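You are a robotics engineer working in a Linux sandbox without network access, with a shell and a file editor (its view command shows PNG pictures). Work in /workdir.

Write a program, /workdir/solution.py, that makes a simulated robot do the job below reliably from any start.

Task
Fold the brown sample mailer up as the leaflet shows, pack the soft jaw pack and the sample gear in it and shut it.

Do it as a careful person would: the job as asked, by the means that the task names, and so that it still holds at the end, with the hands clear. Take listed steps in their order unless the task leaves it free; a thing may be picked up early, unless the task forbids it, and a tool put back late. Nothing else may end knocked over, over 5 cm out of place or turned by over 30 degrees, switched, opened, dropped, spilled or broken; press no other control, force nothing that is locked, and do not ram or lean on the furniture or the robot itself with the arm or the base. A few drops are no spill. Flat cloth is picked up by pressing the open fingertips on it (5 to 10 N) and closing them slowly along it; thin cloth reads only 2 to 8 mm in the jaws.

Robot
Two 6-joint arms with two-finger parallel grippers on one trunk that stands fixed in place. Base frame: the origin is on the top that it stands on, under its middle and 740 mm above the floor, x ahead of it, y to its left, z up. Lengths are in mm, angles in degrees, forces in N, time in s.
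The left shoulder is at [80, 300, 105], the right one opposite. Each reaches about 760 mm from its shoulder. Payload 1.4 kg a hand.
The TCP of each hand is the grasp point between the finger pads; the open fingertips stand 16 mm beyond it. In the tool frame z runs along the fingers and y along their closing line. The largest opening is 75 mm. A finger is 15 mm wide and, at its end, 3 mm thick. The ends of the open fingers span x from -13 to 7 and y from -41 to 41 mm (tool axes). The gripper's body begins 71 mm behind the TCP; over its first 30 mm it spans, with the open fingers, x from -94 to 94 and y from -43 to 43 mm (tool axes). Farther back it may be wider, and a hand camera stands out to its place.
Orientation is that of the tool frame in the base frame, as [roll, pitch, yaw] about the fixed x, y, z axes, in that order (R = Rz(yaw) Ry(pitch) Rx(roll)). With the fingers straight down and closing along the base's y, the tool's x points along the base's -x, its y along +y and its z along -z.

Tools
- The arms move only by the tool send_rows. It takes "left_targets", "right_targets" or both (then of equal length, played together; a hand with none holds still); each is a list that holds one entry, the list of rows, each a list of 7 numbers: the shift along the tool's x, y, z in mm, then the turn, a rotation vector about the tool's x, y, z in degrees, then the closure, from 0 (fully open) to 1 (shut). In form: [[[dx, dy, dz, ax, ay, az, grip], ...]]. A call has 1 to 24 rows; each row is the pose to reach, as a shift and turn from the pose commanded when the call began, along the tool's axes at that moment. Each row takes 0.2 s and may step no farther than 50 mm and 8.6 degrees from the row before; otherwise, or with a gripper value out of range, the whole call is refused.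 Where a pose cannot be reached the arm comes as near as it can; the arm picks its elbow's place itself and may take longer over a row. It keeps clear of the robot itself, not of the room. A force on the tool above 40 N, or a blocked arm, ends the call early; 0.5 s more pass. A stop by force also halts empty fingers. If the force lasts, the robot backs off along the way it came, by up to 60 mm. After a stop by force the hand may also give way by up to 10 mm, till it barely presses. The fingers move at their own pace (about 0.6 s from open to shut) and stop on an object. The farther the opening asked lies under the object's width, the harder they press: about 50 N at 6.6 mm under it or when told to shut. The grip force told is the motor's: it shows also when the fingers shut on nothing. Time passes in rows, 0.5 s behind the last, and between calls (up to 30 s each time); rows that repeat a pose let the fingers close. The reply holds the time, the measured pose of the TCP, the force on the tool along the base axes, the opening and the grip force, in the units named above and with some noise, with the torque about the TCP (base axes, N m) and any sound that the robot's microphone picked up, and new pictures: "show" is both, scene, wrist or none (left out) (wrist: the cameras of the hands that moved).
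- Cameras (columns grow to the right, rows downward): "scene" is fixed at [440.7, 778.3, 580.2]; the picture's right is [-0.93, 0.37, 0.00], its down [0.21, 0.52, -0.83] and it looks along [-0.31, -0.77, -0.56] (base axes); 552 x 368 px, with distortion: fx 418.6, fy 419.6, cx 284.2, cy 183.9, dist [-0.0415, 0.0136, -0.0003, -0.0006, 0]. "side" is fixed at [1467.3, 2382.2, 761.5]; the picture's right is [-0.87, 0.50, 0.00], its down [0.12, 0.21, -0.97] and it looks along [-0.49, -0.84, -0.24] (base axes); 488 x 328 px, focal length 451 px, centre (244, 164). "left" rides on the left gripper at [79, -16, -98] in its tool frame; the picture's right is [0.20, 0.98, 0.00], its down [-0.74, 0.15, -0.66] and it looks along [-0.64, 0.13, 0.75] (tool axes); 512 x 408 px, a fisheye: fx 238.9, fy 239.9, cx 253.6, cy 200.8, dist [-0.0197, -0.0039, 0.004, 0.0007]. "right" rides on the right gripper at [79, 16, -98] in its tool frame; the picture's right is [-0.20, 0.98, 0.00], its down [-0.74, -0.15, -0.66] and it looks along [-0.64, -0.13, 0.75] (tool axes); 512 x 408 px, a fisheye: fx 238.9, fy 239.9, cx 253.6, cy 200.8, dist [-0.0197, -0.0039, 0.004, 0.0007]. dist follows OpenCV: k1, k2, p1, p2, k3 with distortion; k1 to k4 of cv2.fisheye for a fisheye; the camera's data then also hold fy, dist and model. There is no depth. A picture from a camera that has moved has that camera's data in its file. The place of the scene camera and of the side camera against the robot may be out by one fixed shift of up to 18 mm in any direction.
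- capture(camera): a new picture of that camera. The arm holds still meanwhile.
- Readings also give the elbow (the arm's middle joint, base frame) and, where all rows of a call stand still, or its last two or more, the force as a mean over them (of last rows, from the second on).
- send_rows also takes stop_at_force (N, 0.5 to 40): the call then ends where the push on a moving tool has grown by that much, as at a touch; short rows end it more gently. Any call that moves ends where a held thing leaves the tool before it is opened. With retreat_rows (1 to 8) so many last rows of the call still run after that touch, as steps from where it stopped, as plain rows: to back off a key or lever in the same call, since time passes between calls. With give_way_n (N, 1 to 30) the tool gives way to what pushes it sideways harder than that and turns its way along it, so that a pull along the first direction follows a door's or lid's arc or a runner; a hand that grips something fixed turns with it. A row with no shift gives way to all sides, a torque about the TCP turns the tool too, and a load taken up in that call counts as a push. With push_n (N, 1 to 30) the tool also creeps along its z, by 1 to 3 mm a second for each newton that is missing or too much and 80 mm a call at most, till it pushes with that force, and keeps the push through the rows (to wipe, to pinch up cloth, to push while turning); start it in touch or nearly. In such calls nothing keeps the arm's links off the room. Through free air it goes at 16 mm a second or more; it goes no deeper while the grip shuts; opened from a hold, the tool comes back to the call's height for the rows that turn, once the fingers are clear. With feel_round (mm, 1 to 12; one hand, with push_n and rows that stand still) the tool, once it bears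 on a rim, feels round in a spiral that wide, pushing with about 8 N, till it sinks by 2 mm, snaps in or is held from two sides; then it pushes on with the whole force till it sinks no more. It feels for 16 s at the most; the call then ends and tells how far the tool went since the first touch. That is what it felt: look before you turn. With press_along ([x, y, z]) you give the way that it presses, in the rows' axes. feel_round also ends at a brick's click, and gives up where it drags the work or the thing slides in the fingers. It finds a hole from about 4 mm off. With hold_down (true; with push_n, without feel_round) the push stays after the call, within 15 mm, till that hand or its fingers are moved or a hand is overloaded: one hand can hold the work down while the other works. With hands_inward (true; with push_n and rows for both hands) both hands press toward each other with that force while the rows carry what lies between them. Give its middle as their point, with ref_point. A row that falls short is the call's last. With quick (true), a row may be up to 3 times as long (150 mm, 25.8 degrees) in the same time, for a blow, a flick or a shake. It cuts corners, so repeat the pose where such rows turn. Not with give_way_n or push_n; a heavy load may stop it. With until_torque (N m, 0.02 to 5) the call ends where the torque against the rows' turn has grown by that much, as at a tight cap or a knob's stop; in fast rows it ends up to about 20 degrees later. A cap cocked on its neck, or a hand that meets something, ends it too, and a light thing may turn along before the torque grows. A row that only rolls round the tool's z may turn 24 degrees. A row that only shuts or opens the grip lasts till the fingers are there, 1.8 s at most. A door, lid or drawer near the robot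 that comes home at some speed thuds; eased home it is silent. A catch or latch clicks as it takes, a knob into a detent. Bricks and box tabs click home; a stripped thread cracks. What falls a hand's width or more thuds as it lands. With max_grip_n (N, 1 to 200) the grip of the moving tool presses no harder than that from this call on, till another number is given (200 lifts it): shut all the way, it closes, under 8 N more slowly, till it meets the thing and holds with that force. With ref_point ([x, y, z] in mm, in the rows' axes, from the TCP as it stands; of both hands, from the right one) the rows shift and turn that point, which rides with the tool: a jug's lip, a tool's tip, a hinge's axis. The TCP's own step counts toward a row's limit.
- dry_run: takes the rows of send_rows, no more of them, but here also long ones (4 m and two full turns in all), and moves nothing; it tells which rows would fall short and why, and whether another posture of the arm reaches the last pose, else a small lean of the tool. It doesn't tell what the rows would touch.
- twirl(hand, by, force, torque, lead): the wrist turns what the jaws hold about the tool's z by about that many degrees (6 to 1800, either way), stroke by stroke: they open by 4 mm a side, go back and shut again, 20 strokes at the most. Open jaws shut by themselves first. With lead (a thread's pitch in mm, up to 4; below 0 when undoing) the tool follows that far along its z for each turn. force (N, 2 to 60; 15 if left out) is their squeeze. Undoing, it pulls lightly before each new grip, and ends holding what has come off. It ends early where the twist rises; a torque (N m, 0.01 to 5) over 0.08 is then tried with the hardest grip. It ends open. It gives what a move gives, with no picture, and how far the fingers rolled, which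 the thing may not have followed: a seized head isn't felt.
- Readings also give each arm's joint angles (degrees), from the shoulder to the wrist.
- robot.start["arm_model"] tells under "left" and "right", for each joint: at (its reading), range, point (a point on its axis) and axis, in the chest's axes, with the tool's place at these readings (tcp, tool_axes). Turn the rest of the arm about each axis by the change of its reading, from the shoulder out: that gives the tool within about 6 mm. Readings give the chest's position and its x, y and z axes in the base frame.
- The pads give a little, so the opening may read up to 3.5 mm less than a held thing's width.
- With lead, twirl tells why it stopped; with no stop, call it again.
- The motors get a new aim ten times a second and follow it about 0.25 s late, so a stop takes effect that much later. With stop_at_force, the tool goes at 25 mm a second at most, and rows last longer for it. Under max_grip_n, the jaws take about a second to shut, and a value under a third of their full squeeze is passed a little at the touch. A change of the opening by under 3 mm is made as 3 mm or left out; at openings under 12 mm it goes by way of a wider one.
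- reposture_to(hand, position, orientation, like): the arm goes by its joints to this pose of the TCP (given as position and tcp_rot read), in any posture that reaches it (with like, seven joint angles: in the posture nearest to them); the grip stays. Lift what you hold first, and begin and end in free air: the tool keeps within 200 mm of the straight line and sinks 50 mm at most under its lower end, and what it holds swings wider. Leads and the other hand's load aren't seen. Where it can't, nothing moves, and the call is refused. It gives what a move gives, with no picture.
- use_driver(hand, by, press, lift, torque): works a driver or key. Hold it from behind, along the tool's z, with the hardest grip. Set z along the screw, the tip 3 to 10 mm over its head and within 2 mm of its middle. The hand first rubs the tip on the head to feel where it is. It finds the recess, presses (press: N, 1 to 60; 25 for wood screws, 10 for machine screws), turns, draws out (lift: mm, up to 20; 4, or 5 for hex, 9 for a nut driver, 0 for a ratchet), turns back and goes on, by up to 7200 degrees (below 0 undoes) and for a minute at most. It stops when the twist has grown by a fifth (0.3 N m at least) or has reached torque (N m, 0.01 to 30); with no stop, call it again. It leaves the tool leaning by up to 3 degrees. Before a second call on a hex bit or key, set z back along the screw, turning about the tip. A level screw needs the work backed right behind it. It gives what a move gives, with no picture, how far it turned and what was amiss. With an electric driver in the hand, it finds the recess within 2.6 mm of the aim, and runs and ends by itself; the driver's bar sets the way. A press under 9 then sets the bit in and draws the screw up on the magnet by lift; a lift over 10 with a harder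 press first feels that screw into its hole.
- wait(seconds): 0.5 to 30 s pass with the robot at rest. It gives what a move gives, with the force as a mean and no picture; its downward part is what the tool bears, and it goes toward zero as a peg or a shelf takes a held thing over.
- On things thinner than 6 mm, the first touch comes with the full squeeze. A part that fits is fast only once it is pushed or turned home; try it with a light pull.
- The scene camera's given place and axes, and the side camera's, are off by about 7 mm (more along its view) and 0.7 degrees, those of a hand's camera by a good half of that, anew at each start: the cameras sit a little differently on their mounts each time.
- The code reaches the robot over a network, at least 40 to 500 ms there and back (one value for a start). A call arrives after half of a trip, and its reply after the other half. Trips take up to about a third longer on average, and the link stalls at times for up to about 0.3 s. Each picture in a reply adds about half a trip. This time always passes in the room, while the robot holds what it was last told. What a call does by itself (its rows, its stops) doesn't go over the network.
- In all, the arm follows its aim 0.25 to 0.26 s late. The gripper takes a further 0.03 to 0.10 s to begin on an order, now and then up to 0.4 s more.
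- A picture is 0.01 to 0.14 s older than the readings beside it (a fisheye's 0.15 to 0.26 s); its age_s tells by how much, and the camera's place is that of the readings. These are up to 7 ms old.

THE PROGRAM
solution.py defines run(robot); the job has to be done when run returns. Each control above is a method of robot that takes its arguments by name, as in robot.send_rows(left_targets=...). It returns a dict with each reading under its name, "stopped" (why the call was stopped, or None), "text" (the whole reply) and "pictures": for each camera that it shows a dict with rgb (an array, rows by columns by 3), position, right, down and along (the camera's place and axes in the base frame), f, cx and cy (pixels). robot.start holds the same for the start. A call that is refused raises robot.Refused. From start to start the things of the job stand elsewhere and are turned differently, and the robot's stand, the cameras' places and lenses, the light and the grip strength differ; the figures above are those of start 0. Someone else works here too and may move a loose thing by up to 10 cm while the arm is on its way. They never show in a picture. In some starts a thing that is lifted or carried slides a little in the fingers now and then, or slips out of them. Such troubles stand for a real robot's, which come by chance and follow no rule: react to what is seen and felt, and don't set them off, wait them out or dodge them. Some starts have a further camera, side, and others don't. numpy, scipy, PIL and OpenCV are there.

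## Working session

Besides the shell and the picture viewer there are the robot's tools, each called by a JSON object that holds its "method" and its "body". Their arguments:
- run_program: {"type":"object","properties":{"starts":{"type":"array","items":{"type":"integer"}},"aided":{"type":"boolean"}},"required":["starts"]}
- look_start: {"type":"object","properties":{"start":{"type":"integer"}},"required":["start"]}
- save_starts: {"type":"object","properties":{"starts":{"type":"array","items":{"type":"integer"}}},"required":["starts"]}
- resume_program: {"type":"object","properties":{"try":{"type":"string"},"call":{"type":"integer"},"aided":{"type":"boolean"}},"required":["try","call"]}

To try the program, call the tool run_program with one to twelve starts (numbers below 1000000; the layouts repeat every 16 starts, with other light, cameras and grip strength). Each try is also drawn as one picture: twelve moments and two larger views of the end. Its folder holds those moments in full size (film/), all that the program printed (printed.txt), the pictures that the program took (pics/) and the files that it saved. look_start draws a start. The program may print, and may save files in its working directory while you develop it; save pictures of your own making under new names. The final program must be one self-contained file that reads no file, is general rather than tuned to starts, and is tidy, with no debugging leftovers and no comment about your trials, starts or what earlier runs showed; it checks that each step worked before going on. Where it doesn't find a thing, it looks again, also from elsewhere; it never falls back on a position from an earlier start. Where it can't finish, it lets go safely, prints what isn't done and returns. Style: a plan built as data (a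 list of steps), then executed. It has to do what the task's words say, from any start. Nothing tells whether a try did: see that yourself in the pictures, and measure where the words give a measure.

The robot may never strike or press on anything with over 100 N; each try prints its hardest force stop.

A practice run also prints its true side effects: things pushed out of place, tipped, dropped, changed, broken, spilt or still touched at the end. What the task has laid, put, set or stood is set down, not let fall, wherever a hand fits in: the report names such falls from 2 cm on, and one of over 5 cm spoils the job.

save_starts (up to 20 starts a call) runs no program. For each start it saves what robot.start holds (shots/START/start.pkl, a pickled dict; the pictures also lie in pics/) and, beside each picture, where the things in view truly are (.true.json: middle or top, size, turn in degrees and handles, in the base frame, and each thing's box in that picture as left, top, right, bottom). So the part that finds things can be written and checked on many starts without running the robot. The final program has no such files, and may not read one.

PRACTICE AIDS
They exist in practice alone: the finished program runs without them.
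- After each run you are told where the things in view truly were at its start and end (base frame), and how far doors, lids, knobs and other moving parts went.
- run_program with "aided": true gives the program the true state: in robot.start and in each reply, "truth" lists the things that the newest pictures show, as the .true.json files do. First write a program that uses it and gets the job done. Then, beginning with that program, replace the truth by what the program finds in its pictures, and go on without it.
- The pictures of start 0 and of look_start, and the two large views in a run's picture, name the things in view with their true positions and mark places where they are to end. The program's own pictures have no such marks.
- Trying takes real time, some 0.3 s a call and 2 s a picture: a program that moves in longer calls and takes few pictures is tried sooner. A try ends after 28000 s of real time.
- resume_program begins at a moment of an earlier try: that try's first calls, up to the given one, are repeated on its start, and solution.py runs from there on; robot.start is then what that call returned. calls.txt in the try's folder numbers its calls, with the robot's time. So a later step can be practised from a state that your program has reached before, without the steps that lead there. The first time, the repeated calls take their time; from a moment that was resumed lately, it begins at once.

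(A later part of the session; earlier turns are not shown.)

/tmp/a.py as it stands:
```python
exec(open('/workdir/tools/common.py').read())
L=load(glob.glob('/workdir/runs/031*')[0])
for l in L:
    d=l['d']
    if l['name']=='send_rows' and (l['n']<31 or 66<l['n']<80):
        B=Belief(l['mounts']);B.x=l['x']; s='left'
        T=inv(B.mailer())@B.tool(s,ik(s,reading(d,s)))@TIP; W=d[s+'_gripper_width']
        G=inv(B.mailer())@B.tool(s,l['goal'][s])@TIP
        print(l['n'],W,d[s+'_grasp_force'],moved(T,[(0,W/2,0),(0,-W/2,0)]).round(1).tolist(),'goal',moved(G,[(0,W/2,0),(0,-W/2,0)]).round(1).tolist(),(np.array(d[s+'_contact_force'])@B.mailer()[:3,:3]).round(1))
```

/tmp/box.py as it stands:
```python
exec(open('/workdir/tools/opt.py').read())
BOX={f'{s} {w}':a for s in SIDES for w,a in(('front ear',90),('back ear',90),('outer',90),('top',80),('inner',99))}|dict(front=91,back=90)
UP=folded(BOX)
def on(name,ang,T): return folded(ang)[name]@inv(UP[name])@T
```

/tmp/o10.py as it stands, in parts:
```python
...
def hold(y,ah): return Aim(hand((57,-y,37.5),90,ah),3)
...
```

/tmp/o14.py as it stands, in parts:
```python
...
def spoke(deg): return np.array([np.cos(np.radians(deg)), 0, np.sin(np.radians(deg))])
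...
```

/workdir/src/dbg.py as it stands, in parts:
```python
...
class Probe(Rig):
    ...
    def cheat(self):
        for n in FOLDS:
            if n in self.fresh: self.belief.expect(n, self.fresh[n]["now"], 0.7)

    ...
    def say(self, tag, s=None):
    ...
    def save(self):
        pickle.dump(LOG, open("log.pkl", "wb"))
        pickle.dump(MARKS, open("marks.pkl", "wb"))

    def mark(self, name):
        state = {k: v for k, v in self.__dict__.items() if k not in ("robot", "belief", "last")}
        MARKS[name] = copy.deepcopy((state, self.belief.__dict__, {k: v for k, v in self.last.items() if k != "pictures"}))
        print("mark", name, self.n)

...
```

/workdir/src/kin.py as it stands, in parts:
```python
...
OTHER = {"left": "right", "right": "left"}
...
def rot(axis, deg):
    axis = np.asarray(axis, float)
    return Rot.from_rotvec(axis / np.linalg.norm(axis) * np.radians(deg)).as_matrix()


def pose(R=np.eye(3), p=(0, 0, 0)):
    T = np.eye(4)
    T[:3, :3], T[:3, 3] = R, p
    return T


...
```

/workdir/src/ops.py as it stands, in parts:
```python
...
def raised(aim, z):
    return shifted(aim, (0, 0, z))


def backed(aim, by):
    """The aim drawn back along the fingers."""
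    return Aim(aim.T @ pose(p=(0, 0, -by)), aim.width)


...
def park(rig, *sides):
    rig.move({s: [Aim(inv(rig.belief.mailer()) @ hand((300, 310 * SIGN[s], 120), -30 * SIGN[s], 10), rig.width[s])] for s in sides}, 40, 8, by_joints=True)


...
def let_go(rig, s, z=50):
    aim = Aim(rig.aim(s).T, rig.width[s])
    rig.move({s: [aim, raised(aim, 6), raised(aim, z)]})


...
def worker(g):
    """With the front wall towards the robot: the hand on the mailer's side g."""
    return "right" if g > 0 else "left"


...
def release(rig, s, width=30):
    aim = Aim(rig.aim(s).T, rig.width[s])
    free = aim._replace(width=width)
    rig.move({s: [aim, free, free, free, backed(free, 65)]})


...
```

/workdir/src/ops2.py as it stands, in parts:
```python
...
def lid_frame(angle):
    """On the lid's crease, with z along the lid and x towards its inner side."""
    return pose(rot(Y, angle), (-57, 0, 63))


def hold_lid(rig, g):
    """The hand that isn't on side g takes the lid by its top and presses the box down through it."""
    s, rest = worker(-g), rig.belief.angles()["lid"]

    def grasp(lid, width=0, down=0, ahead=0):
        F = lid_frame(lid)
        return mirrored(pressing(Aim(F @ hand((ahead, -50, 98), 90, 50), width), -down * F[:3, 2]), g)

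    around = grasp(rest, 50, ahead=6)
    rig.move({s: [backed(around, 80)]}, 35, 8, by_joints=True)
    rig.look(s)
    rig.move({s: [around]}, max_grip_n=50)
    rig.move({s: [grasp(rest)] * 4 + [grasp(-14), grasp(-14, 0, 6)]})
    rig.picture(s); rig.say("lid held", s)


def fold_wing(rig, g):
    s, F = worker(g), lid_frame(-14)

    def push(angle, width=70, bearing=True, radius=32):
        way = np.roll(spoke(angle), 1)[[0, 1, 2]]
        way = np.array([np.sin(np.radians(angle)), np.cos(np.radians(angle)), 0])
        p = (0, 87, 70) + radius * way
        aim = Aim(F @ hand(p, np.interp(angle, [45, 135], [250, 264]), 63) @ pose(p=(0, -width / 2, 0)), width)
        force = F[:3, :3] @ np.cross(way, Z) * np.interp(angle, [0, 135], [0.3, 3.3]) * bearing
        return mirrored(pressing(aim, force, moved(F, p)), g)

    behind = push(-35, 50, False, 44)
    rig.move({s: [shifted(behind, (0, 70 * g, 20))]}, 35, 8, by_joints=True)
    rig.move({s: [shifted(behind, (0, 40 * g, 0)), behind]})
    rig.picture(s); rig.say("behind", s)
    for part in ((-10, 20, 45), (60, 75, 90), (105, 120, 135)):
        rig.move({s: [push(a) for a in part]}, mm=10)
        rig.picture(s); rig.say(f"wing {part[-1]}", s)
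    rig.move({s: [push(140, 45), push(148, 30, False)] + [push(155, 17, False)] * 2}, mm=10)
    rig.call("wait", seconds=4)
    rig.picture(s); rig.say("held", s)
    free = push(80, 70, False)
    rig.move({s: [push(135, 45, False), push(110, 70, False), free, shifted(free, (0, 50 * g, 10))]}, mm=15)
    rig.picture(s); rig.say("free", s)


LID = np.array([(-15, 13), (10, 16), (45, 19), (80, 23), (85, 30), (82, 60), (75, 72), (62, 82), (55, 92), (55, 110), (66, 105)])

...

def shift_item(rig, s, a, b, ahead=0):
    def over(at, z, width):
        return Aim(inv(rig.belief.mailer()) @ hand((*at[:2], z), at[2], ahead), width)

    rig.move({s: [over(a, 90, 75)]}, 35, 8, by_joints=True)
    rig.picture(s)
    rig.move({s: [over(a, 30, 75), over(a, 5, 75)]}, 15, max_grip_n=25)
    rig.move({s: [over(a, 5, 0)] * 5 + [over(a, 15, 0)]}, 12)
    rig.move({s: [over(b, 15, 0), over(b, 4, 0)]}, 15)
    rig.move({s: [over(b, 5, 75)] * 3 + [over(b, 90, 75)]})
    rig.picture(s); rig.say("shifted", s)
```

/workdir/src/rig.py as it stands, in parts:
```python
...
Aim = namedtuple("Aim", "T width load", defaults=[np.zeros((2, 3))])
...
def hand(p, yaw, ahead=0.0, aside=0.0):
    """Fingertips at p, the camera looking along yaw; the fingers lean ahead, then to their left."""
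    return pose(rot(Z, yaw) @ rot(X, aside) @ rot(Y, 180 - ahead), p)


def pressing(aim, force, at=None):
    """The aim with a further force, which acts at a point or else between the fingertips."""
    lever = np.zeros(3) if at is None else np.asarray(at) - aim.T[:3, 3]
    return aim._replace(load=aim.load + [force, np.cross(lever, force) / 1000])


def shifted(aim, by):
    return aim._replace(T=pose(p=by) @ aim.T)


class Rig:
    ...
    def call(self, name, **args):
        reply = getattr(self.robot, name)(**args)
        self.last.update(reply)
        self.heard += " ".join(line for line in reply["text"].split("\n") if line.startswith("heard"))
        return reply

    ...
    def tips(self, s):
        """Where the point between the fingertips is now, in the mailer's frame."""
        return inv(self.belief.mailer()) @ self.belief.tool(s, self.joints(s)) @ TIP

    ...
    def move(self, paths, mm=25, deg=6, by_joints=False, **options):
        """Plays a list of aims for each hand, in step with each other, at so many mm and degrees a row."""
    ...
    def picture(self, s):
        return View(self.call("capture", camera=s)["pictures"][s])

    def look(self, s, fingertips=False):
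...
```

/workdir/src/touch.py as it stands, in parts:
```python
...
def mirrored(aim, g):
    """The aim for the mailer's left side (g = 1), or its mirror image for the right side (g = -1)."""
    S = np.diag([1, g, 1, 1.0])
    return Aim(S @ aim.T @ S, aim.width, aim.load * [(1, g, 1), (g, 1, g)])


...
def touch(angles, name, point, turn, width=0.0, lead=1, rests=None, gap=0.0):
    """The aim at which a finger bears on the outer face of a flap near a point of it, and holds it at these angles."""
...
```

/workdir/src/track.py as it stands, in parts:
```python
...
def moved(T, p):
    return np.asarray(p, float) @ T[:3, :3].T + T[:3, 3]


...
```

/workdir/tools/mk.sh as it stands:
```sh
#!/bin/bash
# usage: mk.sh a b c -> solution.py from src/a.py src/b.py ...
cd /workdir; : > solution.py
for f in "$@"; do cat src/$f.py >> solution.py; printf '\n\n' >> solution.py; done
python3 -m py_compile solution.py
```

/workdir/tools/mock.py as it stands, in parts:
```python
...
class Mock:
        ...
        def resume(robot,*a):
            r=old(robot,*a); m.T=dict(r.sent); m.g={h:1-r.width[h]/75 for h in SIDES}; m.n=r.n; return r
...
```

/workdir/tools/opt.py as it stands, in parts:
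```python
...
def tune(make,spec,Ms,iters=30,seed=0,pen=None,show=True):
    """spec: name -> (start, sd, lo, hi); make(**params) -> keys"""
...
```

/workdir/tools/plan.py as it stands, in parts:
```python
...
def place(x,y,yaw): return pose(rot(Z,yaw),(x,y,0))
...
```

```bash
cd /workdir; python3 - <<'E'
s=open('src/ops2.py').read()
s=s.replace("""        F = lid_frame(lid)
        return mirrored(pressing(Aim(F @ hand((ahead, -50, 98), 90, 50), width), -down * F[:3, 2]), g)""","""        F = lid_frame(lid)
        T = pose(rot(Y, -8), moved(F, (ahead, -50, 98))) @ hand((0, 0, 0), 90, 52)
        return mirrored(pressing(Aim(T, width), -down * F[:3, 2]), g)""")
s=s.replace("grasp(-14), grasp(-14, 0, 6)","grasp(-10), grasp(-10, 0, 6)").replace("lid_frame(-14)","lid_frame(-10)").replace("around = grasp(rest, 50, ahead=6)","around = grasp(rest, 50, ahead=3)").replace("backed(around, 80)","backed(around, 70)")
open('src/ops2.py','w').write(s)
E
tools/mk.sh kin cam model track belief rig touch dbg ops ops2 e19; OMP_NUM_THREADS=1 python3 tools/mock.py 4
```

```text
mock done 335 calls 58 scall 335 shut_lid>hold:793  {'l:plate/card': 7}
```

{"method": "resume_program", "body": {"try": "051_start4", "call": 287, "aided": true}}

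```text
start 4: the program ran to its end; ended at 752 s after 78 calls; force stops 0; side effects: sample box lid is still touched; picture: runs/054_start4/film.png
truly, at the start (base frame, mm): brown sample mailer middle [217.0, 94.0, 2.0], turned 108.0 degrees; soft jaw pack middle [228.0, 372.0, 10.0], turned 27.0 degrees; brown sample mailer inside top [213.0, 93.0, 3.0], turned 108.0 degrees; sample gear middle [283.0, -300.0, 9.0], turned 20.0 degrees; thumb nut middle [315.0, -388.0, 7.0], turned 90.0 degrees; brown sample mailer right front ear middle [260.0, 235.0, 2.0], turned to -0.0 degrees (shut 90.0, open 0.0); thumb nut middle [250.0, -388.0, 7.0], turned 90.0 degrees; brown sample mailer front wall middle [299.0, 122.0, 2.0], turned to 0.0 degrees (shut 90.0, open 0.0); saddle clamp middle [255.0, -468.0, 8.0], turned 97.0 degrees; brown sample mailer right outer wall middle [176.0, 216.0, 2.0], turned to 0.0 degrees (shut 90.0, open 0.0); brown sample mailer right wall top middle [166.0, 248.0, 2.0], turned to -0.0 degrees (shut 90.0, open 0.0); ribbed hand grip middle [165.0, -379.0, 24.0], turned 90.0 degrees; brown sample mailer left inner wall middle [279.0, -92.0, 2.0], turned to 0.0 degrees (shut 90.0, open 0.0); brown sample mailer right inner wall middle [155.0, 280.0, 2.0], turned to 0.0 degrees (shut 90.0, open 0.0); knob holder middle [165.0, -378.0, 4.0], turned 90.0 degrees; brown sample mailer left wall top middle [269.0, -60.0, 2.0], turned to 0.0 degrees (shut 90.0, open 0.0)
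truly, at the end (base frame, mm): brown sample mailer middle [284.0, 3.0, 2.0], turned -89.0 degrees; soft jaw pack middle [291.0, 34.0, 13.0], turned 1.0 degrees; brown sample mailer inside top [288.0, 3.0, 3.0], turned -89.0 degrees; sample gear middle [299.0, -32.0, 12.0], turned 21.0 degrees; brown sample mailer tuck flap middle [216.0, 2.0, 121.0], turned to 11.6 degrees (shut 90.0, open 0.0); brown sample mailer left lid wing middle [278.0, 90.0, 68.0], turned to 90.7 degrees (shut 90.0, open 0.0); brown sample mailer lid middle [290.0, 3.0, 88.0], turned to 61.3 degrees (shut 90.0, open 0.0); brown sample mailer left wall top middle [283.0, 98.0, 63.0], turned to 80.1 degrees (shut 90.0, open 0.0); brown sample mailer left inner wall middle [283.0, 94.0, 34.0], turned to 99.1 degrees (shut 90.0, open 0.0); brown sample mailer left outer wall middle [283.0, 102.0, 32.0], turned to 89.6 degrees (shut 90.0, open 0.0); brown sample mailer front wall middle [228.0, 2.0, 32.0], turned to 90.6 degrees (shut 90.0, open 0.0); brown sample mailer right lid wing middle [280.0, -83.0, 68.0], turned to 92.9 degrees (shut 90.0, open 0.0); brown sample mailer right wall top middle [285.0, -92.0, 63.0], turned to 80.5 degrees (shut 90.0, open 0.0); brown sample mailer back wall middle [340.0, 4.0, 32.0], turned to 91.2 degrees (shut 90.0, open 0.0); brown sample mailer right front ear middle [254.0, -92.0, 30.0], turned to 89.5 degrees (shut 90.0, open 0.0); brown sample mailer right inner wall middle [285.0, -88.0, 34.0], turned to 98.7 degrees (shut 90.0, open 0.0)
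truly, parts that move: brown sample mailer right front ear turns from 90 (shut) to 0 (open) degrees: -0 at the start, -0 to 89.5 on the way, 89.5 at the end; brown sample mailer front wall turns from 90 (shut) to 0 (open) degrees: 0 at the start, 0 to 91.3 on the way, 90.6 at the end; brown sample mailer right outer wall turns from 90 (shut) to 0 (open) degrees: 0 at the start, 0 to 89.6 on the way, 89.6 at the end; brown sample mailer right wall top turns from 90 (shut) to 0 (open) degrees: -0 at the start, -0 to 80.5 on the way, 80.5 at the end; brown sample mailer left inner wall turns from 90 (shut) to 0 (open) degrees: 0 at the start, 0 to 99.3 on the way, 99.1 at the end; brown sample mailer right inner wall turns from 90 (shut) to 0 (open) degrees: 0 at the start, 0 to 98.9 on the way, 98.7 at the end; brown sample mailer left wall top turns from 90 (shut) to 0 (open) degrees: 0 at the start, 0 to 80.1 on the way, 80.1 at the end; brown sample mailer left lid wing turns from 90 (shut) to 0 (open) degrees: -0.9 at the start, -0.9 to 161.9 on the way, 90.7 at the end
292 lid held: l(-74,-49,159) e(-0,1,-0) w2.4/55 F(-2,-0,5) M(285, 3, 181, 0) back=91 lid=-11 tuck=3
295 behind: r(-117,132,123) e(0,0,-1) w51.4/0 F(-1,-0,-0) 
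297 wing 45: r(-82,125,127) e(-3,4,-3) w69.3/0 F(-4,3,0) M(282, 4, 180, 0) lw=37
299 wing 90: r(-73,95,131) e(-1,0,-0) w69.5/0 F(0,3,1) lw=95
301 wing 135: r(-85,67,130) e(-4,-1,0) w69.6/0 F(3,2,-1) lw=152
304 held: r(-60,59,130) e(4,0,-2) w16.9/2 F(1,1,-1) lw=159
306 free: r(-72,152,141) e(-1,1,-0) w70.0/0 F(1,-1,1) lw=93
308 released: lid=-20 tuck=9
314 lid held: r(-75,50,158) e(-1,0,-1) w2.4/55 F(-1,1,5) M(287, 4, 180, 0) lid=-10 tuck=2
317 behind: l(-116,-130,123) e(1,1,-0) w50.1/0 F(-1,-1,1) 
319 wing 45: l(-84,-125,128) e(-5,-3,-3) w69.9/0 F(-4,-3,0) M(284, 3, 181, 0) rw=38
321 wing 90: l(-72,-94,131) e(-1,1,-0) w70.0/0 F(-1,-1,0) rw=99
323 wing 135: l(-87,-67,130) e(-6,1,0) w70.3/1 F(3,-2,-1) rw=151
326 held: l(-62,-60,132) e(2,-1,-1) w18.3/0 F(2,-1,-1) rw=158
328 free: l(-72,-151,141) e(-0,0,-0) w69.9/0 F(1,1,-2) rw=91
330 released: M(283, 3, 181, 0) lid=-20 tuck=9
mark wings 331
335 holder: l(-9,-94,63) e(1,-1,-2) w0.0/41 F(2,-1,21) 
339 lid 1: r(-28,-26,208) e(-1,2,-2) w0.0/38 F(-2,-0,1) M(284, 3, 181, 0) lid=9 tuck=12
341 lid 2: r(51,-30,167) e(-2,-2,3) w0.0/38 F(-1,-0,2) M(283, 3, 181, 0) lid=43 tuck=14
343 lid 3: r(91,-29,77) e(-0,-1,-1) w0.0/38 F(0,-2,2) lid=82
345 lid 4: r(90,-28,61) e(-0,-0,1) w0.0/38 F(1,1,3) M(284, 3, 181, 0) lid=88 tuck=17
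347 lid 5: r(85,-29,51) e(6,-1,2) w0.0/37 F(5,3,4) tuck=34
349 lid 6: r(76,-31,62) e(2,-3,2) w0.0/38 F(5,0,4) tuck=22
351 lid 7: r(63,-27,85) e(-4,1,1) w0.0/38 F(1,-1,-0) lid=81 tuck=17
353 lid 8: r(51,-23,95) e(-7,5,1) w0.0/37 F(1,2,-0) lid=76
355 lid 9: r(37,-23,87) e(-9,5,-1) w0.0/38 F(1,2,1) lid=79
357 lid 10: r(39,-23,73) e(-13,5,4) w0.0/38 F(-0,0,2) lid=87
359 above: r(37,-21,122) e(-1,-1,1) w0.0/38 F(1,2,-1) lid=59
362 pressed: r(38,-21,68) e(0,-1,2) w0.0/37 F(1,1,12) lid=88 tuck=12
365 free: r(37,-21,118) e(-1,-1,2) w0.0/38 F(-0,0,-1) lid=61
```

```bash
cd /workdir
cat > /tmp/o15.py <<'E'
exec(open('/tmp/box.py').read()); exec(open('/workdir/src/touch.py').read())
Ms=[place(280,0,180),place(290,0,183)]
H=Aim(hand((-10,-93.5,65),172,10,-40),0)
def make(L0,L1,ah,y,d):
    K=[]
    for L,T,w in((-20,12,50),(L0,2,3),((L0+L1)/2,55,3),(L1,110,3),(L1,62,40)):
        ang=dict(BOX,lid=L,tuck=T,**{'left wing':92,'right wing':92})
        F=pose(rot(Y,L),(-57,0,63))@pose(rot(Y,T),(0,0,109.5))
        K.append(({'right':Aim(F@hand((0,y,d),270,ah),w),'left':H},ang,('tuck','right top','right outer','right inner','right wing','right back ear','lid')))
    return K
for a in (30,55,80):
  tune(make,dict(L0=(-10,3,-12,-5),L1=(-20,5,-35,20),ah=(a,8,a-10,a+10),y=(50,8,10,62),d=(18,3,14,30)),Ms,14,0)
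E
OMP_NUM_THREADS=1 python3 /tmp/o15.py
```

```text
10 {'L0': -6, 'L1': -35, 'ah': 40, 'y': 11, 'd': 14}
    r:q4=10 r:plate/card=14 l:plate/card=19 l:fing/right front ear=22 [-96.  11. 180.] [-10. -94.  65.]
    r:plate/card=14 l:plate/card=20 l:fing/right front ear=22 r:q4=23 [-69.  11. 186.] [-10. -94.  65.]
    r:plate/card=14 l:plate/card=19 l:fing/right front ear=22 l:q3=49 [-87.  11. 177.] [-10. -94.  65.]
    r:plate/card=14 r:q3=19 l:plate/card=21 l:fing/right front ear=22 [-106.   11.  156.] [-10. -94.  65.]
    r:plate/card=14 l:plate/card=21 l:fing/right front ear=22 l:q3=49 [-113.   11.  165.] [-10. -94.  65.]
15 {'L0': -9, 'L1': -35, 'ah': 45, 'y': 10, 'd': 26}
    r:q4=15 l:plate/card=19 l:fing/right front ear=22 r:plate/card=22 [-98.  10. 192.] [-10. -94.  65.]
    l:plate/card=20 r:q4=20 l:fing/right front ear=22 r:plate/card=22 [-77.  10. 197.] [-10. -94.  65.]
    l:plate/card=20 l:fing/right front ear=22 r:plate/card=22 l:q3=49 [-84.  10. 186.] [-10. -94.  65.]
    r:q3=15 r:plate/card=15 l:plate/card=21 l:fing/right front ear=22 [-95.  10. 159.] [-10. -94.  65.]
    l:plate/card=21 l:fing/right front ear=22 r:plate/card=22 l:q3=49 [-108.   10.  176.] [-10. -94.  65.]
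-4 {'L0': -10, 'L1': -26, 'ah': 86, 'y': 51, 'd': 27}
    r:q5=-4 l:plate/card=19 l:fing/right front ear=22 r:plate/card=45 [-98.  51. 193.] [-10. -94.  65.]
    r:q5=-3 l:plate/card=20 l:fing/right front ear=22 r:plate/card=45 [-80.  51. 198.] [-10. -94.  65.]
    r:q5=3 l:plate/card=19 r:fing/left wing=21 l:fing/right front ear=22 [-75.  51. 189.] [-10. -94.  65.]
    r:fing/left wing=-4 r:q5=6 r:q3=7 l:plate/card=21 [-78.  51. 164.] [-10. -94.  65.]
    r:fing/left wing=2 r:q5=2 l:plate/card=21 l:fing/right front ear=22 [-89.  51. 183.] [-10. -94.  65.]
```

```bash
cd /workdir; python3 - <<'E'
s=open('src/ops2.py').read()
a=s.index("LID = np.array"); b=s.index("def shift_item")
new='''def hold_side(rig, g):
    s = worker(-g)
    holder = mirrored(Aim(hand((-10, -93.5, 65), 172, 10, -40), 0), g)
    rig.move({s: [backed(holder, 70)]}, 35, 8, by_joints=True)
    rig.look(s)
    hold(rig, s, holder, 18)
    rig.say("holder", s)


def bend_tuck(rig, g):
    s, angles = worker(g), rig.belief.angles()

    def grasp(lid, tuck, width=0, torque=0):
        F = lid_frame(lid) @ pose(rot(Y, tuck), (0, 0, 109.5))
        return mirrored(Aim(F @ hand((0, 12, 24), 270, 45), width, np.array([(0, 0, 0), (0, torque, 0)])), g)

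    around = grasp(angles["lid"], angles["tuck"], 50)
    rig.move({s: [backed(around, 60)]}, 35, 8, by_joints=True)
    rig.look(s)
    rig.move({s: [around]}, max_grip_n=40)
    rig.move({s: [around._replace(width=0)] * 4 + [grasp(-25, 50, 0, 0.1), grasp(-30, 80, 0, 0.15), grasp(-32, 108, 0, 0.2)]})
    rig.call("wait", seconds=4)
    rig.picture(s); rig.say("bent", s)
    rig.move({s: [grasp(-28, 85), grasp(-24, 65)]})
    release(rig, s, 40)
    rig.picture(s); rig.say("free", s); rig.cheat()


LID = np.array([(-20, 62), (15, 70), (42, 82), (52, 98), (57, 111), (63, 110), (71, 103)])


def shut_lid(rig, g):
    s, angles = worker(g), rig.belief.angles()
    rests = {n: angles[n] for n in ("lid", "tuck")}

    def push(u, gap=0.0):
        lid, tuck = (np.interp(u, range(len(LID)), [rests[n], *column[1:]]) for n, column in zip(rests, LID.T))
        aim = touch(dict(back=90, lid=lid, tuck=tuck), "tuck", (-261, -25), (240, 45, np.interp(u, [0, 1, 3], [5, -10, -22])), rests=None if gap else rests, gap=gap)
        return mirrored(aim, g)

    rig.move({s: [raised(push(0, 15), 30), push(0, 15)]})
    for k in range(1, len(LID)):
        rig.move({s: [push(u) for u in np.linspace(k - 1, k, 4)[1:]]}, mm=12)
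        rig.picture(s); rig.say(f"lid {k}", s)
    free = push(len(LID), 12)
    top = mirrored(Aim(hand((38, -20, 66), 240, 30), 0), g)
    rig.move({s: [raised(free, 5), raised(free, 55), raised(top, 55)]}, mm=15)
    rig.picture(s); rig.say("above", s)
    rig.move({s: [top, pressing(top, (0, 0, -10))]}, mm=8)
    rig.call("wait", seconds=5)
    rig.picture(s); rig.say("pressed", s)
    let_go(rig, s)
    let_go(rig, OTHER[s])
    rig.picture(s); rig.say("free", s); rig.cheat()
    park(rig, "left", "right")
    rig.call("wait", seconds=20)


'''
s=s[:a]+new+s[b:]
open('src/ops2.py','w').write(s)
E
cat > src/e20.py <<'E'
def run(robot):
    r = Probe.resume(robot, "054", "wings")
    try:
        hold_side(r, 1)
        bend_tuck(r, 1)
        r.mark("tuck")
        shut_lid(r, 1)
    finally:
        r.save()
E
tools/mk.sh kin cam model track belief rig touch dbg ops ops2 e20; OMP_NUM_THREADS=1 python3 tools/mock.py 4
```

```text
Traceback (most recent call last):
  File "/workdir/tools/mock.py", line 59, in <module>
    G['run'](m); print('mock done',m.n,'calls',round(m.t),'s')
    ~~~~~~~~^^^
  File "<string>", line 1219, in run
  File "<string>", line 1161, in bend_tuck
  File "/workdir/tools/mock.py", line 34, in mv
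    Q.clear(); w0=dict(self.width); out=move(self,paths,*a,**k); M=self.belief.mailer(); ang={n:round(v) for n,v in self.belief.angles().items()}; W={}
                                        ~~~~^^^^^^^^^^^^^^^^^^^
  File "<string>", line 550, in move
  File "<string>", line 521, in solve
sol.Trouble: the right hand cannot reach [-106.   54.  231.] [ 22.1  37.1  31.7 102.2  44.7 -58.9]
```

```bash
cd /workdir; sed -i 's/    rig.move({s: \[backed(around, 60)\]}, 35, 8, by_joints=True)\n    rig.look(s)\n    rig.move({s: \[around\]}, max_grip_n=40)/X/' src/ops2.py; python3 - <<'E'
s=open('/workdir/src/ops2.py').read()
s=s.replace("""    around = grasp(angles["lid"], angles["tuck"], 50)
    rig.move({s: [backed(around, 60)]}""","""    around = grasp(angles["lid"], angles["tuck"], 50)
    rig.move({s: [shifted(around, (0, 105 * g, 0))]}""")
open('/workdir/src/ops2.py','w').write(s)
E
tools/mk.sh kin cam model track belief rig touch dbg ops ops2 e20; OMP_NUM_THREADS=1 python3 tools/mock.py 4
```

```text
Traceback (most recent call last):
  File "/workdir/tools/mock.py", line 59, in <module>
    G['run'](m); print('mock done',m.n,'calls',round(m.t),'s')
    ~~~~~~~~^^^
  File "<string>", line 1219, in run
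  File "<string>", line 1161, in bend_tuck
  File "/workdir/tools/mock.py", line 34, in mv
    Q.clear(); w0=dict(self.width); out=move(self,paths,*a,**k); M=self.belief.mailer(); ang={n:round(v) for n,v in self.belief.angles().items()}; W={}
                                        ~~~~^^^^^^^^^^^^^^^^^^^
  File "<string>", line 550, in move
  File "<string>", line 521, in solve
sol.Trouble: the right hand cannot reach [-98. 117. 190.] [ 13.8  24.3  62.3  93.   43.7 -70.9]
```

```bash
cd /workdir; sed -i 's/around = grasp(angles\["lid"\], angles\["tuck"\], 50)/around = grasp(angles["lid"] - 4, angles["tuck"] + 18, 50)/' src/ops2.py
tools/mk.sh kin cam model track belief rig touch dbg ops ops2 e20; OMP_NUM_THREADS=1 python3 tools/mock.py 4
```

```text
mock done 367 calls 70 scall 339 run>bend_tuck:1164  {'r:plate/card': 3}
call 342 run>bend_tuck:1167  {'r:plate/card': 7}
call 366 shut_lid>park:788 T {'r:fing/left wing': -3}
```

{"method": "resume_program", "body": {"try": "054_start4", "call": 331, "aided": true}}

```text
start 4: the program ran to its end; ended at 787 s after 36 calls; force stops 0; side effects: none; picture: runs/055_start4/film.png
truly, at the start (base frame, mm): brown sample mailer middle [217.0, 94.0, 2.0], turned 108.0 degrees; soft jaw pack middle [228.0, 372.0, 10.0], turned 27.0 degrees; brown sample mailer inside top [213.0, 93.0, 3.0], turned 108.0 degrees; sample gear middle [283.0, -300.0, 9.0], turned 20.0 degrees; thumb nut middle [315.0, -388.0, 7.0], turned 90.0 degrees; brown sample mailer right front ear middle [260.0, 235.0, 2.0], turned to -0.0 degrees (shut 90.0, open 0.0); thumb nut middle [250.0, -388.0, 7.0], turned 90.0 degrees; brown sample mailer front wall middle [299.0, 122.0, 2.0], turned to 0.0 degrees (shut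 90.0, open 0.0); saddle clamp middle [255.0, -468.0, 8.0], turned 97.0 degrees; brown sample mailer right outer wall middle [176.0, 216.0, 2.0], turned to 0.0 degrees (shut 90.0, open 0.0); brown sample mailer right wall top middle [166.0, 248.0, 2.0], turned to -0.0 degrees (shut 90.0, open 0.0); ribbed hand grip middle [165.0, -379.0, 24.0], turned 90.0 degrees; brown sample mailer left inner wall middle [279.0, -92.0, 2.0], turned to 0.0 degrees (shut 90.0, open 0.0); brown sample mailer right inner wall middle [155.0, 280.0, 2.0], turned to 0.0 degrees (shut 90.0, open 0.0); knob holder middle [165.0, -378.0, 4.0], turned 90.0 degrees; brown sample mailer left wall top middle [269.0, -60.0, 2.0], turned to 0.0 degrees (shut 90.0, open 0.0)
truly, at the end (base frame, mm): brown sample mailer middle [285.0, 3.0, 2.0], turned -89.0 degrees; soft jaw pack middle [292.0, 34.0, 13.0], turned 1.0 degrees; brown sample mailer inside top [289.0, 3.0, 3.0], turned -89.0 degrees; sample gear middle [300.0, -33.0, 12.0], turned 21.0 degrees; thumb nut middle [315.0, -388.0, 7.0], turned 90.0 degrees; thumb nut middle [250.0, -388.0, 7.0], turned 90.0 degrees; ribbed hand grip middle [165.0, -379.0, 24.0], turned 90.0 degrees; knob holder middle [165.0, -378.0, 4.0], turned 90.0 degrees; saddle clamp middle [255.0, -468.0, 8.0], turned 97.0 degrees; brown sample mailer left lid wing middle [317.0, 90.0, 118.0], turned to 90.6 degrees (shut 90.0, open 0.0); brown sample mailer left wall top middle [283.0, 98.0, 63.0], turned to 80.2 degrees (shut 90.0, open 0.0); brown sample mailer right wall top middle [286.0, -92.0, 63.0], turned to 80.7 degrees (shut 90.0, open 0.0); brown sample mailer right lid wing middle [320.0, -82.0, 118.0], turned to 92.8 degrees (shut 90.0, open 0.0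); brown sample mailer left outer wall middle [283.0, 101.0, 32.0], turned to 89.6 degrees (shut 90.0, open 0.0); half shell middle [165.0, -468.0, 8.0], turned 84.0 degrees; brown sample mailer left back ear middle [315.0, 98.0, 31.0], turned to 89.5 degrees (shut 90.0, open 0.0)
truly, parts that move: brown sample mailer right front ear turns from 90 (shut) to 0 (open) degrees: -0 at the start, -0 to 89.5 on the way, 89.5 at the end; brown sample mailer front wall turns from 90 (shut) to 0 (open) degrees: 0 at the start, 0 to 90.7 on the way, 89.2 at the end; brown sample mailer right outer wall turns from 90 (shut) to 0 (open) degrees: 0 at the start, 0 to 89.6 on the way, 89.6 at the end; brown sample mailer right wall top turns from 90 (shut) to 0 (open) degrees: -0 at the start, -0 to 80.7 on the way, 80.7 at the end; brown sample mailer left inner wall turns from 90 (shut) to 0 (open) degrees: 0 at the start, 0 to 99.3 on the way, 99 at the end; brown sample mailer right inner wall turns from 90 (shut) to 0 (open) degrees: 0 at the start, 0 to 98.9 on the way, 98.7 at the end; brown sample mailer left wall top turns from 90 (shut) to 0 (open) degrees: 0 at the start, 0 to 80.2 on the way, 80.2 at the end; brown sample mailer left lid wing turns from 90 (shut) to 0 (open) degrees: -0.9 at the start, -0.9 to 161.9 on the way, 90.6 at the end
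335 holder: l(-9,-94,63) e(1,-0,-2) w0.0/41 F(1,-1,20) 
341 bent: r(-91,11,166) e(1,-1,5) w2.2/34 F(1,2,2) M(284, 3, 181, 0) back=89 lid=-28 tuck=106
344 free: r(-55,60,214) e(0,2,-2) w40.4/0 F(0,-1,-1) lid=-22 tuck=61
mark tuck 344
347 lid 1: r(1,-26,181) e(-2,-1,4) w0.0/6 F(1,0,-0) back=91 lid=2 tuck=84
349 lid 2: r(45,-27,135) e(-1,-2,5) w0.0/6 F(1,1,1) lid=29 tuck=93
351 lid 3: r(48,-20,97) e(-2,5,-7) w0.0/6 F(0,-1,-1) lid=5 tuck=61
353 lid 4: r(41,-18,84) e(-3,7,-7) w0.0/6 F(1,-0,1) 
355 lid 5: r(42,-16,74) e(-6,9,-6) w0.0/6 F(0,0,0) 
357 lid 6: r(47,-18,63) e(-6,7,-3) w0.0/6 F(-1,1,3) 
359 above: r(39,-20,120) e(1,0,-1) w0.0/6 F(-0,-0,0) 
362 pressed: r(47,-7,46) e(9,13,-20) w0.0/6 F(0,-0,5) front=89 lid=7 tuck=116
365 free: r(39,-19,117) e(1,1,1) w0.0/5 F(0,-0,-1) lid=1 tuck=68
```

```bash
cd /workdir; python3 - <<'E'
s=open('src/ops2.py').read()
a=s.index("LID = np.array"); b=s.index("def shift_item")
new='''# The lid's angle, how far up it the rear fingertip bears, the hand's tilt to the front, the opening, and the push.
SHUT = np.array([(-20, 92, -2, 70, 0), (10, 94, -8, 75, 0.8), (45, 94, -12, 75, 1.3), (48, 86, -8, 56, 1.3), (52, 84, 14, 45, 1.4), (56, 84, 34, 36, 1.5),
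                 (62, 84, 39, 36.5, 1.6), (69, 84, 42, 38.5, 1.8), (74, 86, 30, 60, 3), (88, 92, 5, 70, 4), (90, 92, 5, 70, 12)])


def shut_lid(rig, g):
    s, rest = worker(g), rig.belief.angles()["lid"]

    def push(u, gap=0.0):
        lid, up, tilt, width, force = (np.interp(u, range(len(SHUT)), column) for column in SHUT.T)
        F = lid_frame(np.interp(u, [0, 1], [rest, lid]))
        p = moved(F, (-1.5 - gap, 0, up))
        T = pose(rot(Y, tilt), p) @ hand((width / 2, 0, 3), 270, 35)
        return mirrored(pressing(Aim(T, width), F[:3, 0] * force, p), g)

    rig.move({s: [shifted(push(0, 15), (0, 110 * g, 0))]}, 35, 8, by_joints=True)
    rig.move({s: [push(0, 15)]}, max_grip_n=20)
    for k in range(1, len(SHUT)):
        rig.move({s: [push(u) for u in np.linspace(k - 1, k, 4)[1:]]}, mm=12)
        rig.picture(s); rig.say(f"lid {k}", s)
    rig.call("wait", seconds=5)
    rig.picture(s); rig.say("pressed", s)
    let_go(rig, s)
    let_go(rig, OTHER[s])
    rig.picture(s); rig.say("free", s); rig.cheat()
    park(rig, "left", "right")
    rig.call("wait", seconds=20)


'''
s=s[:a]+new+s[b:]
open('src/ops2.py','w').write(s)
E
cat > src/e21.py <<'E'
def run(robot):
    r = Probe.resume(robot, "055", "tuck")
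    try:
        shut_lid(r, 1)
    finally:
        r.save()
E
tools/mk.sh kin cam model track belief rig touch dbg ops ops2 e21; OMP_NUM_THREADS=1 python3 tools/mock.py 4
```

```text
mock done 373 calls 49 scall 345 run>shut_lid:1187 T {'r:fing/left wing': 3, 'r:fing/lid': 7}
call 346 run>shut_lid:1188  {'r:plate/card': -1}
call 347 run>shut_lid:1190  {'r:plate/card': 3}
call 372 shut_lid>park:788 T {'r:fing/left wing': -6}
```

```bash
cd /workdir; python3 - <<'E'
s=open('src/ops2.py').read()
s=s.replace("""        p = moved(F, (-1.5 - gap, 0, up))
        T = pose(rot(Y, tilt), p) @ hand((width / 2, 0, 3), 270, 35)""","""        p = moved(F, (-1.5 - gap, np.interp(u, [1, 2], [45, 5]), up))
        T = pose(rot(Y, tilt), p) @ hand((width / 2, 0, 3), 270, np.interp(u, [1, 2], [55, 35]))""")
s=s.replace("rig.move({s: [shifted(push(0, 15), (0, 110 * g, 0))]}, 35, 8, by_joints=True)","rig.move({s: [shifted(rig.aim(s), (0, 70 * g, -20)), shifted(push(0, 15), (0, 85 * g, 0))]}, 35, 8, by_joints=True)")
open('src/ops2.py','w').write(s)
E
tools/mk.sh kin cam model track belief rig touch dbg ops ops2 e21; OMP_NUM_THREADS=1 python3 tools/mock.py 4
```

```text
mock done 373 calls 50 scall 372 shut_lid>park:788 T {'r:fing/left wing': -2}
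```

{"method": "resume_program", "body": {"try": "055_start4", "call": 344, "aided": true}}

```text
start 4: the program ran to its end; ended at 793 s after 29 calls; force stops 0; side effects: none; picture: runs/056_start4/film.png
truly, at the start (base frame, mm): brown sample mailer middle [217.0, 94.0, 2.0], turned 108.0 degrees; soft jaw pack middle [228.0, 372.0, 10.0], turned 27.0 degrees; brown sample mailer inside top [213.0, 93.0, 3.0], turned 108.0 degrees; sample gear middle [283.0, -300.0, 9.0], turned 20.0 degrees; thumb nut middle [315.0, -388.0, 7.0], turned 90.0 degrees; brown sample mailer right front ear middle [260.0, 235.0, 2.0], turned to -0.0 degrees (shut 90.0, open 0.0); thumb nut middle [250.0, -388.0, 7.0], turned 90.0 degrees; brown sample mailer front wall middle [299.0, 122.0, 2.0], turned to 0.0 degrees (shut 90.0, open 0.0); saddle clamp middle [255.0, -468.0, 8.0], turned 97.0 degrees; brown sample mailer right outer wall middle [176.0, 216.0, 2.0], turned to 0.0 degrees (shut 90.0, open 0.0); brown sample mailer right wall top middle [166.0, 248.0, 2.0], turned to -0.0 degrees (shut 90.0, open 0.0); ribbed hand grip middle [165.0, -379.0, 24.0], turned 90.0 degrees; brown sample mailer left inner wall middle [279.0, -92.0, 2.0], turned to 0.0 degrees (shut 90.0, open 0.0); brown sample mailer right inner wall middle [155.0, 280.0, 2.0], turned to 0.0 degrees (shut 90.0, open 0.0); knob holder middle [165.0, -378.0, 4.0], turned 90.0 degrees; brown sample mailer left wall top middle [269.0, -60.0, 2.0], turned to 0.0 degrees (shut 90.0, open 0.0)
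truly, at the end (base frame, mm): brown sample mailer middle [300.0, -12.0, 2.0], turned -76.0 degrees; soft jaw pack middle [301.0, 20.0, 13.0], turned 15.0 degrees; brown sample mailer inside top [304.0, -11.0, 3.0], turned -76.0 degrees; sample gear middle [322.0, -43.0, 12.0], turned 34.0 degrees; thumb nut middle [315.0, -388.0, 7.0], turned 90.0 degrees; thumb nut middle [250.0, -388.0, 7.0], turned 90.0 degrees; ribbed hand grip middle [165.0, -379.0, 24.0], turned 90.0 degrees; knob holder middle [165.0, -378.0, 4.0], turned 90.0 degrees; saddle clamp middle [255.0, -468.0, 8.0], turned 97.0 degrees; brown sample mailer right wall top middle [323.0, -104.0, 63.0], turned to 80.5 degrees (shut 90.0, open 0.0); brown sample mailer right lid wing middle [319.0, -96.0, 77.0], turned to 92.7 degrees (shut 90.0, open 0.0); brown sample mailer right front ear middle [293.0, -112.0, 30.0], turned to 89.5 degrees (shut 90.0, open 0.0); brown sample mailer right outer wall middle [324.0, -107.0, 32.0], turned to 89.6 degrees (shut 90.0, open 0.0); brown sample mailer right inner wall middle [322.0, -101.0, 34.0], turned to 98.7 degrees (shut 90.0, open 0.0); half shell middle [165.0, -468.0, 8.0], turned 84.0 degrees; brown sample mailer left wall top middle [277.0, 81.0, 63.0], turned to 80.2 degrees (shut 90.0, open 0.0)
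truly, parts that move: brown sample mailer right front ear turns from 90 (shut) to 0 (open) degrees: -0 at the start, -0 to 89.5 on the way, 89.5 at the end; brown sample mailer front wall turns from 90 (shut) to 0 (open) degrees: 0 at the start, 0 to 91.3 on the way, 90.9 at the end; brown sample mailer right outer wall turns from 90 (shut) to 0 (open) degrees: 0 at the start, 0 to 89.6 on the way, 89.6 at the end; brown sample mailer right wall top turns from 90 (shut) to 0 (open) degrees: -0 at the start, -0 to 80.5 on the way, 80.5 at the end; brown sample mailer left inner wall turns from 90 (shut) to 0 (open) degrees: 0 at the start, 0 to 99.3 on the way, 99 at the end; brown sample mailer right inner wall turns from 90 (shut) to 0 (open) degrees: 0 at the start, 0 to 98.8 on the way, 98.7 at the end; brown sample mailer left wall top turns from 90 (shut) to 0 (open) degrees: 0 at the start, 0 to 80.2 on the way, 80.2 at the end; brown sample mailer left lid wing turns from 90 (shut) to 0 (open) degrees: 90.7 at the start, 90.6 to 90.7 on the way, 90.6 at the end
348 lid 1: r(-6,47,161) e(-1,2,-3) w73.3/0 F(-3,0,1) back=91 lid=8
350 lid 2: r(39,6,141) e(-5,1,-1) w73.3/1 F(0,2,-1) lid=40
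352 lid 3: r(32,3,131) e(-2,-2,2) w58.9/1 F(-2,-1,3) lid=44
354 lid 4: r(38,3,113) e(7,-2,-0) w45.1/0 F(1,1,2) lid=54 tuck=75
356 lid 5: r(41,3,98) e(13,-2,-6) w36.3/0 F(2,-0,3) lid=64 tuck=88
358 lid 6: r(44,3,90) e(12,-2,-5) w36.1/0 F(2,0,2) lid=68
360 lid 7: r(47,3,77) e(9,-2,-7) w39.4/1 F(1,-0,2) lid=74 tuck=86
362 lid 8: r(57,6,69) e(4,1,-6) w60.0/1 F(0,0,2) lid=78 tuck=61
364 lid 9: r(67,8,68) e(-3,3,0) w70.2/0 F(2,2,5) lid=86 tuck=54
366 lid 10: r(68,10,64) e(-2,5,-0) w70.2/0 F(2,3,14) tuck=44
368 pressed: r(67,10,64) e(-3,5,-1) w70.2/0 F(1,3,14) tuck=40
371 free: r(66,5,116) e(-4,0,2) w70.2/0 F(-0,1,0) lid=58 tuck=49
```

```bash
cd /workdir; python3 - <<'E'
s=open('src/ops2.py').read()
a=s.index("# The lid's angle, how far up"); b=s.index("def shift_item")
new='''# The angles of lid and tuck, how far up the lid the rear fingertip bears, the hand's tilt to the front, the opening, and the push on each.
SHUT = np.array([(-20, 61, 92, -2, 70, 0, 0), (10, 61, 94, -8, 75, 0.8, 0), (44, 61, 94, -12, 75, 1.3, 0), (46, 61, 86, -9, 56, 1.4, 0), (48, 88, 84, 10, 45, 0.6, 2.4),
                 (52, 111, 84, 30, 36, 1.8, 4.1), (62, 111, 84, 39, 36.5, 2, 4.1), (69, 106, 84, 42, 38.5, 1.8, 3.5), (74, 100, 86, 30, 60, 3, 0), (88, 90, 92, 5, 70, 4, 0), (90, 90, 92, 5, 70, 12, 0)])


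def shut_lid(rig, g):
    s, rest = worker(g), rig.belief.angles()["lid"]

    def push(u, gap=0.0):
        lid, tuck, up, tilt, width, on_lid, on_tuck = (np.interp(u, range(len(SHUT)), column) for column in SHUT.T)
        F = lid_frame(np.interp(u, [0, 1], [rest, lid]))
        p = moved(F, (-1.5 - gap, np.interp(u, [1, 2], [45, 5]), up))
        T = pose(rot(Y, tilt), p) @ hand((width / 2, 0, 3), 270, np.interp(u, [1, 2], [55, 35]))
        return mirrored(pressing(Aim(T, width), on_lid * spoke(-lid) + on_tuck * spoke(-lid - tuck)), g)

    rig.move({s: [shifted(rig.aim(s), (0, 70 * g, -20)), shifted(push(0, 15), (0, 85 * g, 0))]}, 35, 8, by_joints=True)
    rig.move({s: [push(0, 15)]}, max_grip_n=20)
    trim = np.zeros(3)
    for k in range(1, len(SHUT)):
        rig.move({s: [shifted(push(u), trim) for u in np.linspace(k - 1, k, 4)[1:]]}, mm=12)
        rig.picture(s); rig.say(f"lid {k} {trim}", s)
        if k == 5:
            trim = push(k).T[:3, 3] - rig.tips(s)[:3, 3]
    rig.call("wait", seconds=5)
    rig.picture(s); rig.say("pressed", s)
    let_go(rig, s, 120)
    let_go(rig, OTHER[s])
    rig.picture(s); rig.say("free", s); rig.cheat()
    park(rig, "left", "right")
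    rig.call("wait", seconds=20)
    rig.picture(s); rig.say("free", s)


'''
s=s[:a]+new+s[b:]
open('src/ops2.py','w').write(s)
E
tools/mk.sh kin cam model track belief rig touch dbg ops ops2 e21; OMP_NUM_THREADS=1 python3 tools/mock.py 4
```

```text
mock done 374 calls 50 s
```

{"method": "resume_program", "body": {"try": "055_start4", "call": 344, "aided": true}}

```text
start 4: the program ran to its end; ended at 795 s after 30 calls; force stops 0; side effects: none; picture: runs/057_start4/film.png
truly, at the start (base frame, mm): brown sample mailer middle [217.0, 94.0, 2.0], turned 108.0 degrees; soft jaw pack middle [228.0, 372.0, 10.0], turned 27.0 degrees; brown sample mailer inside top [213.0, 93.0, 3.0], turned 108.0 degrees; sample gear middle [283.0, -300.0, 9.0], turned 20.0 degrees; thumb nut middle [315.0, -388.0, 7.0], turned 90.0 degrees; brown sample mailer right front ear middle [260.0, 235.0, 2.0], turned to -0.0 degrees (shut 90.0, open 0.0); thumb nut middle [250.0, -388.0, 7.0], turned 90.0 degrees; brown sample mailer front wall middle [299.0, 122.0, 2.0], turned to 0.0 degrees (shut 90.0, open 0.0); saddle clamp middle [255.0, -468.0, 8.0], turned 97.0 degrees; brown sample mailer right outer wall middle [176.0, 216.0, 2.0], turned to 0.0 degrees (shut 90.0, open 0.0); brown sample mailer right wall top middle [166.0, 248.0, 2.0], turned to -0.0 degrees (shut 90.0, open 0.0); ribbed hand grip middle [165.0, -379.0, 24.0], turned 90.0 degrees; brown sample mailer left inner wall middle [279.0, -92.0, 2.0], turned to 0.0 degrees (shut 90.0, open 0.0); brown sample mailer right inner wall middle [155.0, 280.0, 2.0], turned to 0.0 degrees (shut 90.0, open 0.0); knob holder middle [165.0, -378.0, 4.0], turned 90.0 degrees; brown sample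 mailer left wall top middle [269.0, -60.0, 2.0], turned to 0.0 degrees (shut 90.0, open 0.0)
truly, at the end (base frame, mm): brown sample mailer middle [284.0, 3.0, 2.0], turned -89.0 degrees; soft jaw pack middle [292.0, 34.0, 13.0], turned 1.0 degrees; brown sample mailer inside top [288.0, 3.0, 3.0], turned -89.0 degrees; sample gear middle [300.0, -33.0, 12.0], turned 21.0 degrees; thumb nut middle [315.0, -388.0, 7.0], turned 90.0 degrees; thumb nut middle [250.0, -388.0, 7.0], turned 90.0 degrees; ribbed hand grip middle [165.0, -379.0, 24.0], turned 90.0 degrees; knob holder middle [165.0, -378.0, 4.0], turned 90.0 degrees; saddle clamp middle [255.0, -468.0, 8.0], turned 97.0 degrees; brown sample mailer left wall top middle [283.0, 98.0, 63.0], turned to 80.2 degrees (shut 90.0, open 0.0); brown sample mailer right wall top middle [286.0, -92.0, 63.0], turned to 80.5 degrees (shut 90.0, open 0.0); brown sample mailer left outer wall middle [283.0, 101.0, 32.0], turned to 89.6 degrees (shut 90.0, open 0.0); half shell middle [165.0, -468.0, 8.0], turned 84.0 degrees; brown sample mailer right outer wall middle [286.0, -96.0, 32.0], turned to 89.6 degrees (shut 90.0, open 0.0); brown sample mailer left inner wall middle [283.0, 94.0, 34.0], turned to 99.0 degrees (shut 90.0, open 0.0); brown sample mailer left lid wing middle [284.0, 90.0, 38.0], turned to 90.6 degrees (shut 90.0, open 0.0)
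truly, parts that move: brown sample mailer right front ear turns from 90 (shut) to 0 (open) degrees: -0 at the start, -0 to 89.5 on the way, 89.5 at the end; brown sample mailer front wall turns from 90 (shut) to 0 (open) degrees: 0 at the start, 0 to 90.5 on the way, 89.3 at the end; brown sample mailer right outer wall turns from 90 (shut) to 0 (open) degrees: 0 at the start, 0 to 89.6 on the way, 89.6 at the end; brown sample mailer right wall top turns from 90 (shut) to 0 (open) degrees: -0 at the start, -0 to 80.5 on the way, 80.5 at the end; brown sample mailer left inner wall turns from 90 (shut) to 0 (open) degrees: 0 at the start, 0 to 99.2 on the way, 99 at the end; brown sample mailer right inner wall turns from 90 (shut) to 0 (open) degrees: 0 at the start, 0 to 98.8 on the way, 98.7 at the end; brown sample mailer left wall top turns from 90 (shut) to 0 (open) degrees: 0 at the start, 0 to 80.2 on the way, 80.2 at the end; brown sample mailer left outer wall turns from 90 (shut) to 0 (open) degrees: 90.3 at the start, 89.6 to 90.4 on the way, 89.6 at the end
348 lid 1 [0. 0. 0.]: r(-6,46,162) e(-1,1,-2) w73.3/0 F(-1,0,0) back=91 lid=8
350 lid 2 [0. 0. 0.]: r(37,7,142) e(-6,2,-0) w73.3/1 F(-1,2,-0) lid=38
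352 lid 3 [0. 0. 0.]: r(30,3,131) e(-1,-2,0) w58.9/1 F(1,1,0) lid=43
354 lid 4 [0. 0. 0.]: r(26,4,120) e(-1,-1,0) w45.1/0 F(1,-0,1) lid=47 tuck=87
356 lid 5 [0. 0. 0.]: r(29,4,110) e(3,-1,1) w36.4/0 F(2,-0,4) lid=54 tuck=104
358 lid 6 [-3.3  0.6 -0.6]: r(33,4,91) e(4,-1,-3) w36.4/1 F(3,-1,3) lid=66 tuck=108
360 lid 7 [-3.3  0.6 -0.6]: r(34,5,84) e(1,-1,1) w37.2/3 F(2,0,2) lid=68
362 lid 8 [-3.3  0.6 -0.6]: r(46,5,75) e(-3,-0,-0) w59.8/1 F(-2,-0,2) lid=71 tuck=103
364 lid 9 [-3.3  0.6 -0.6]: r(62,8,64) e(-5,3,-3) w70.2/0 F(-0,0,1) front=89 lid=88 tuck=91
366 lid 10 [-3.3  0.6 -0.6]: r(63,12,58) e(-4,7,-6) w70.2/0 F(1,1,10) lid=91 tuck=88
368 pressed: r(63,13,58) e(-4,7,-6) w70.2/0 F(1,2,11) 
371 free: r(67,6,182) e(-0,0,-2) w70.0/0 F(0,0,-0) 
374 free: r(-9,315,117) e(3,1,-3) w70.0/0 F(0,0,1)
```

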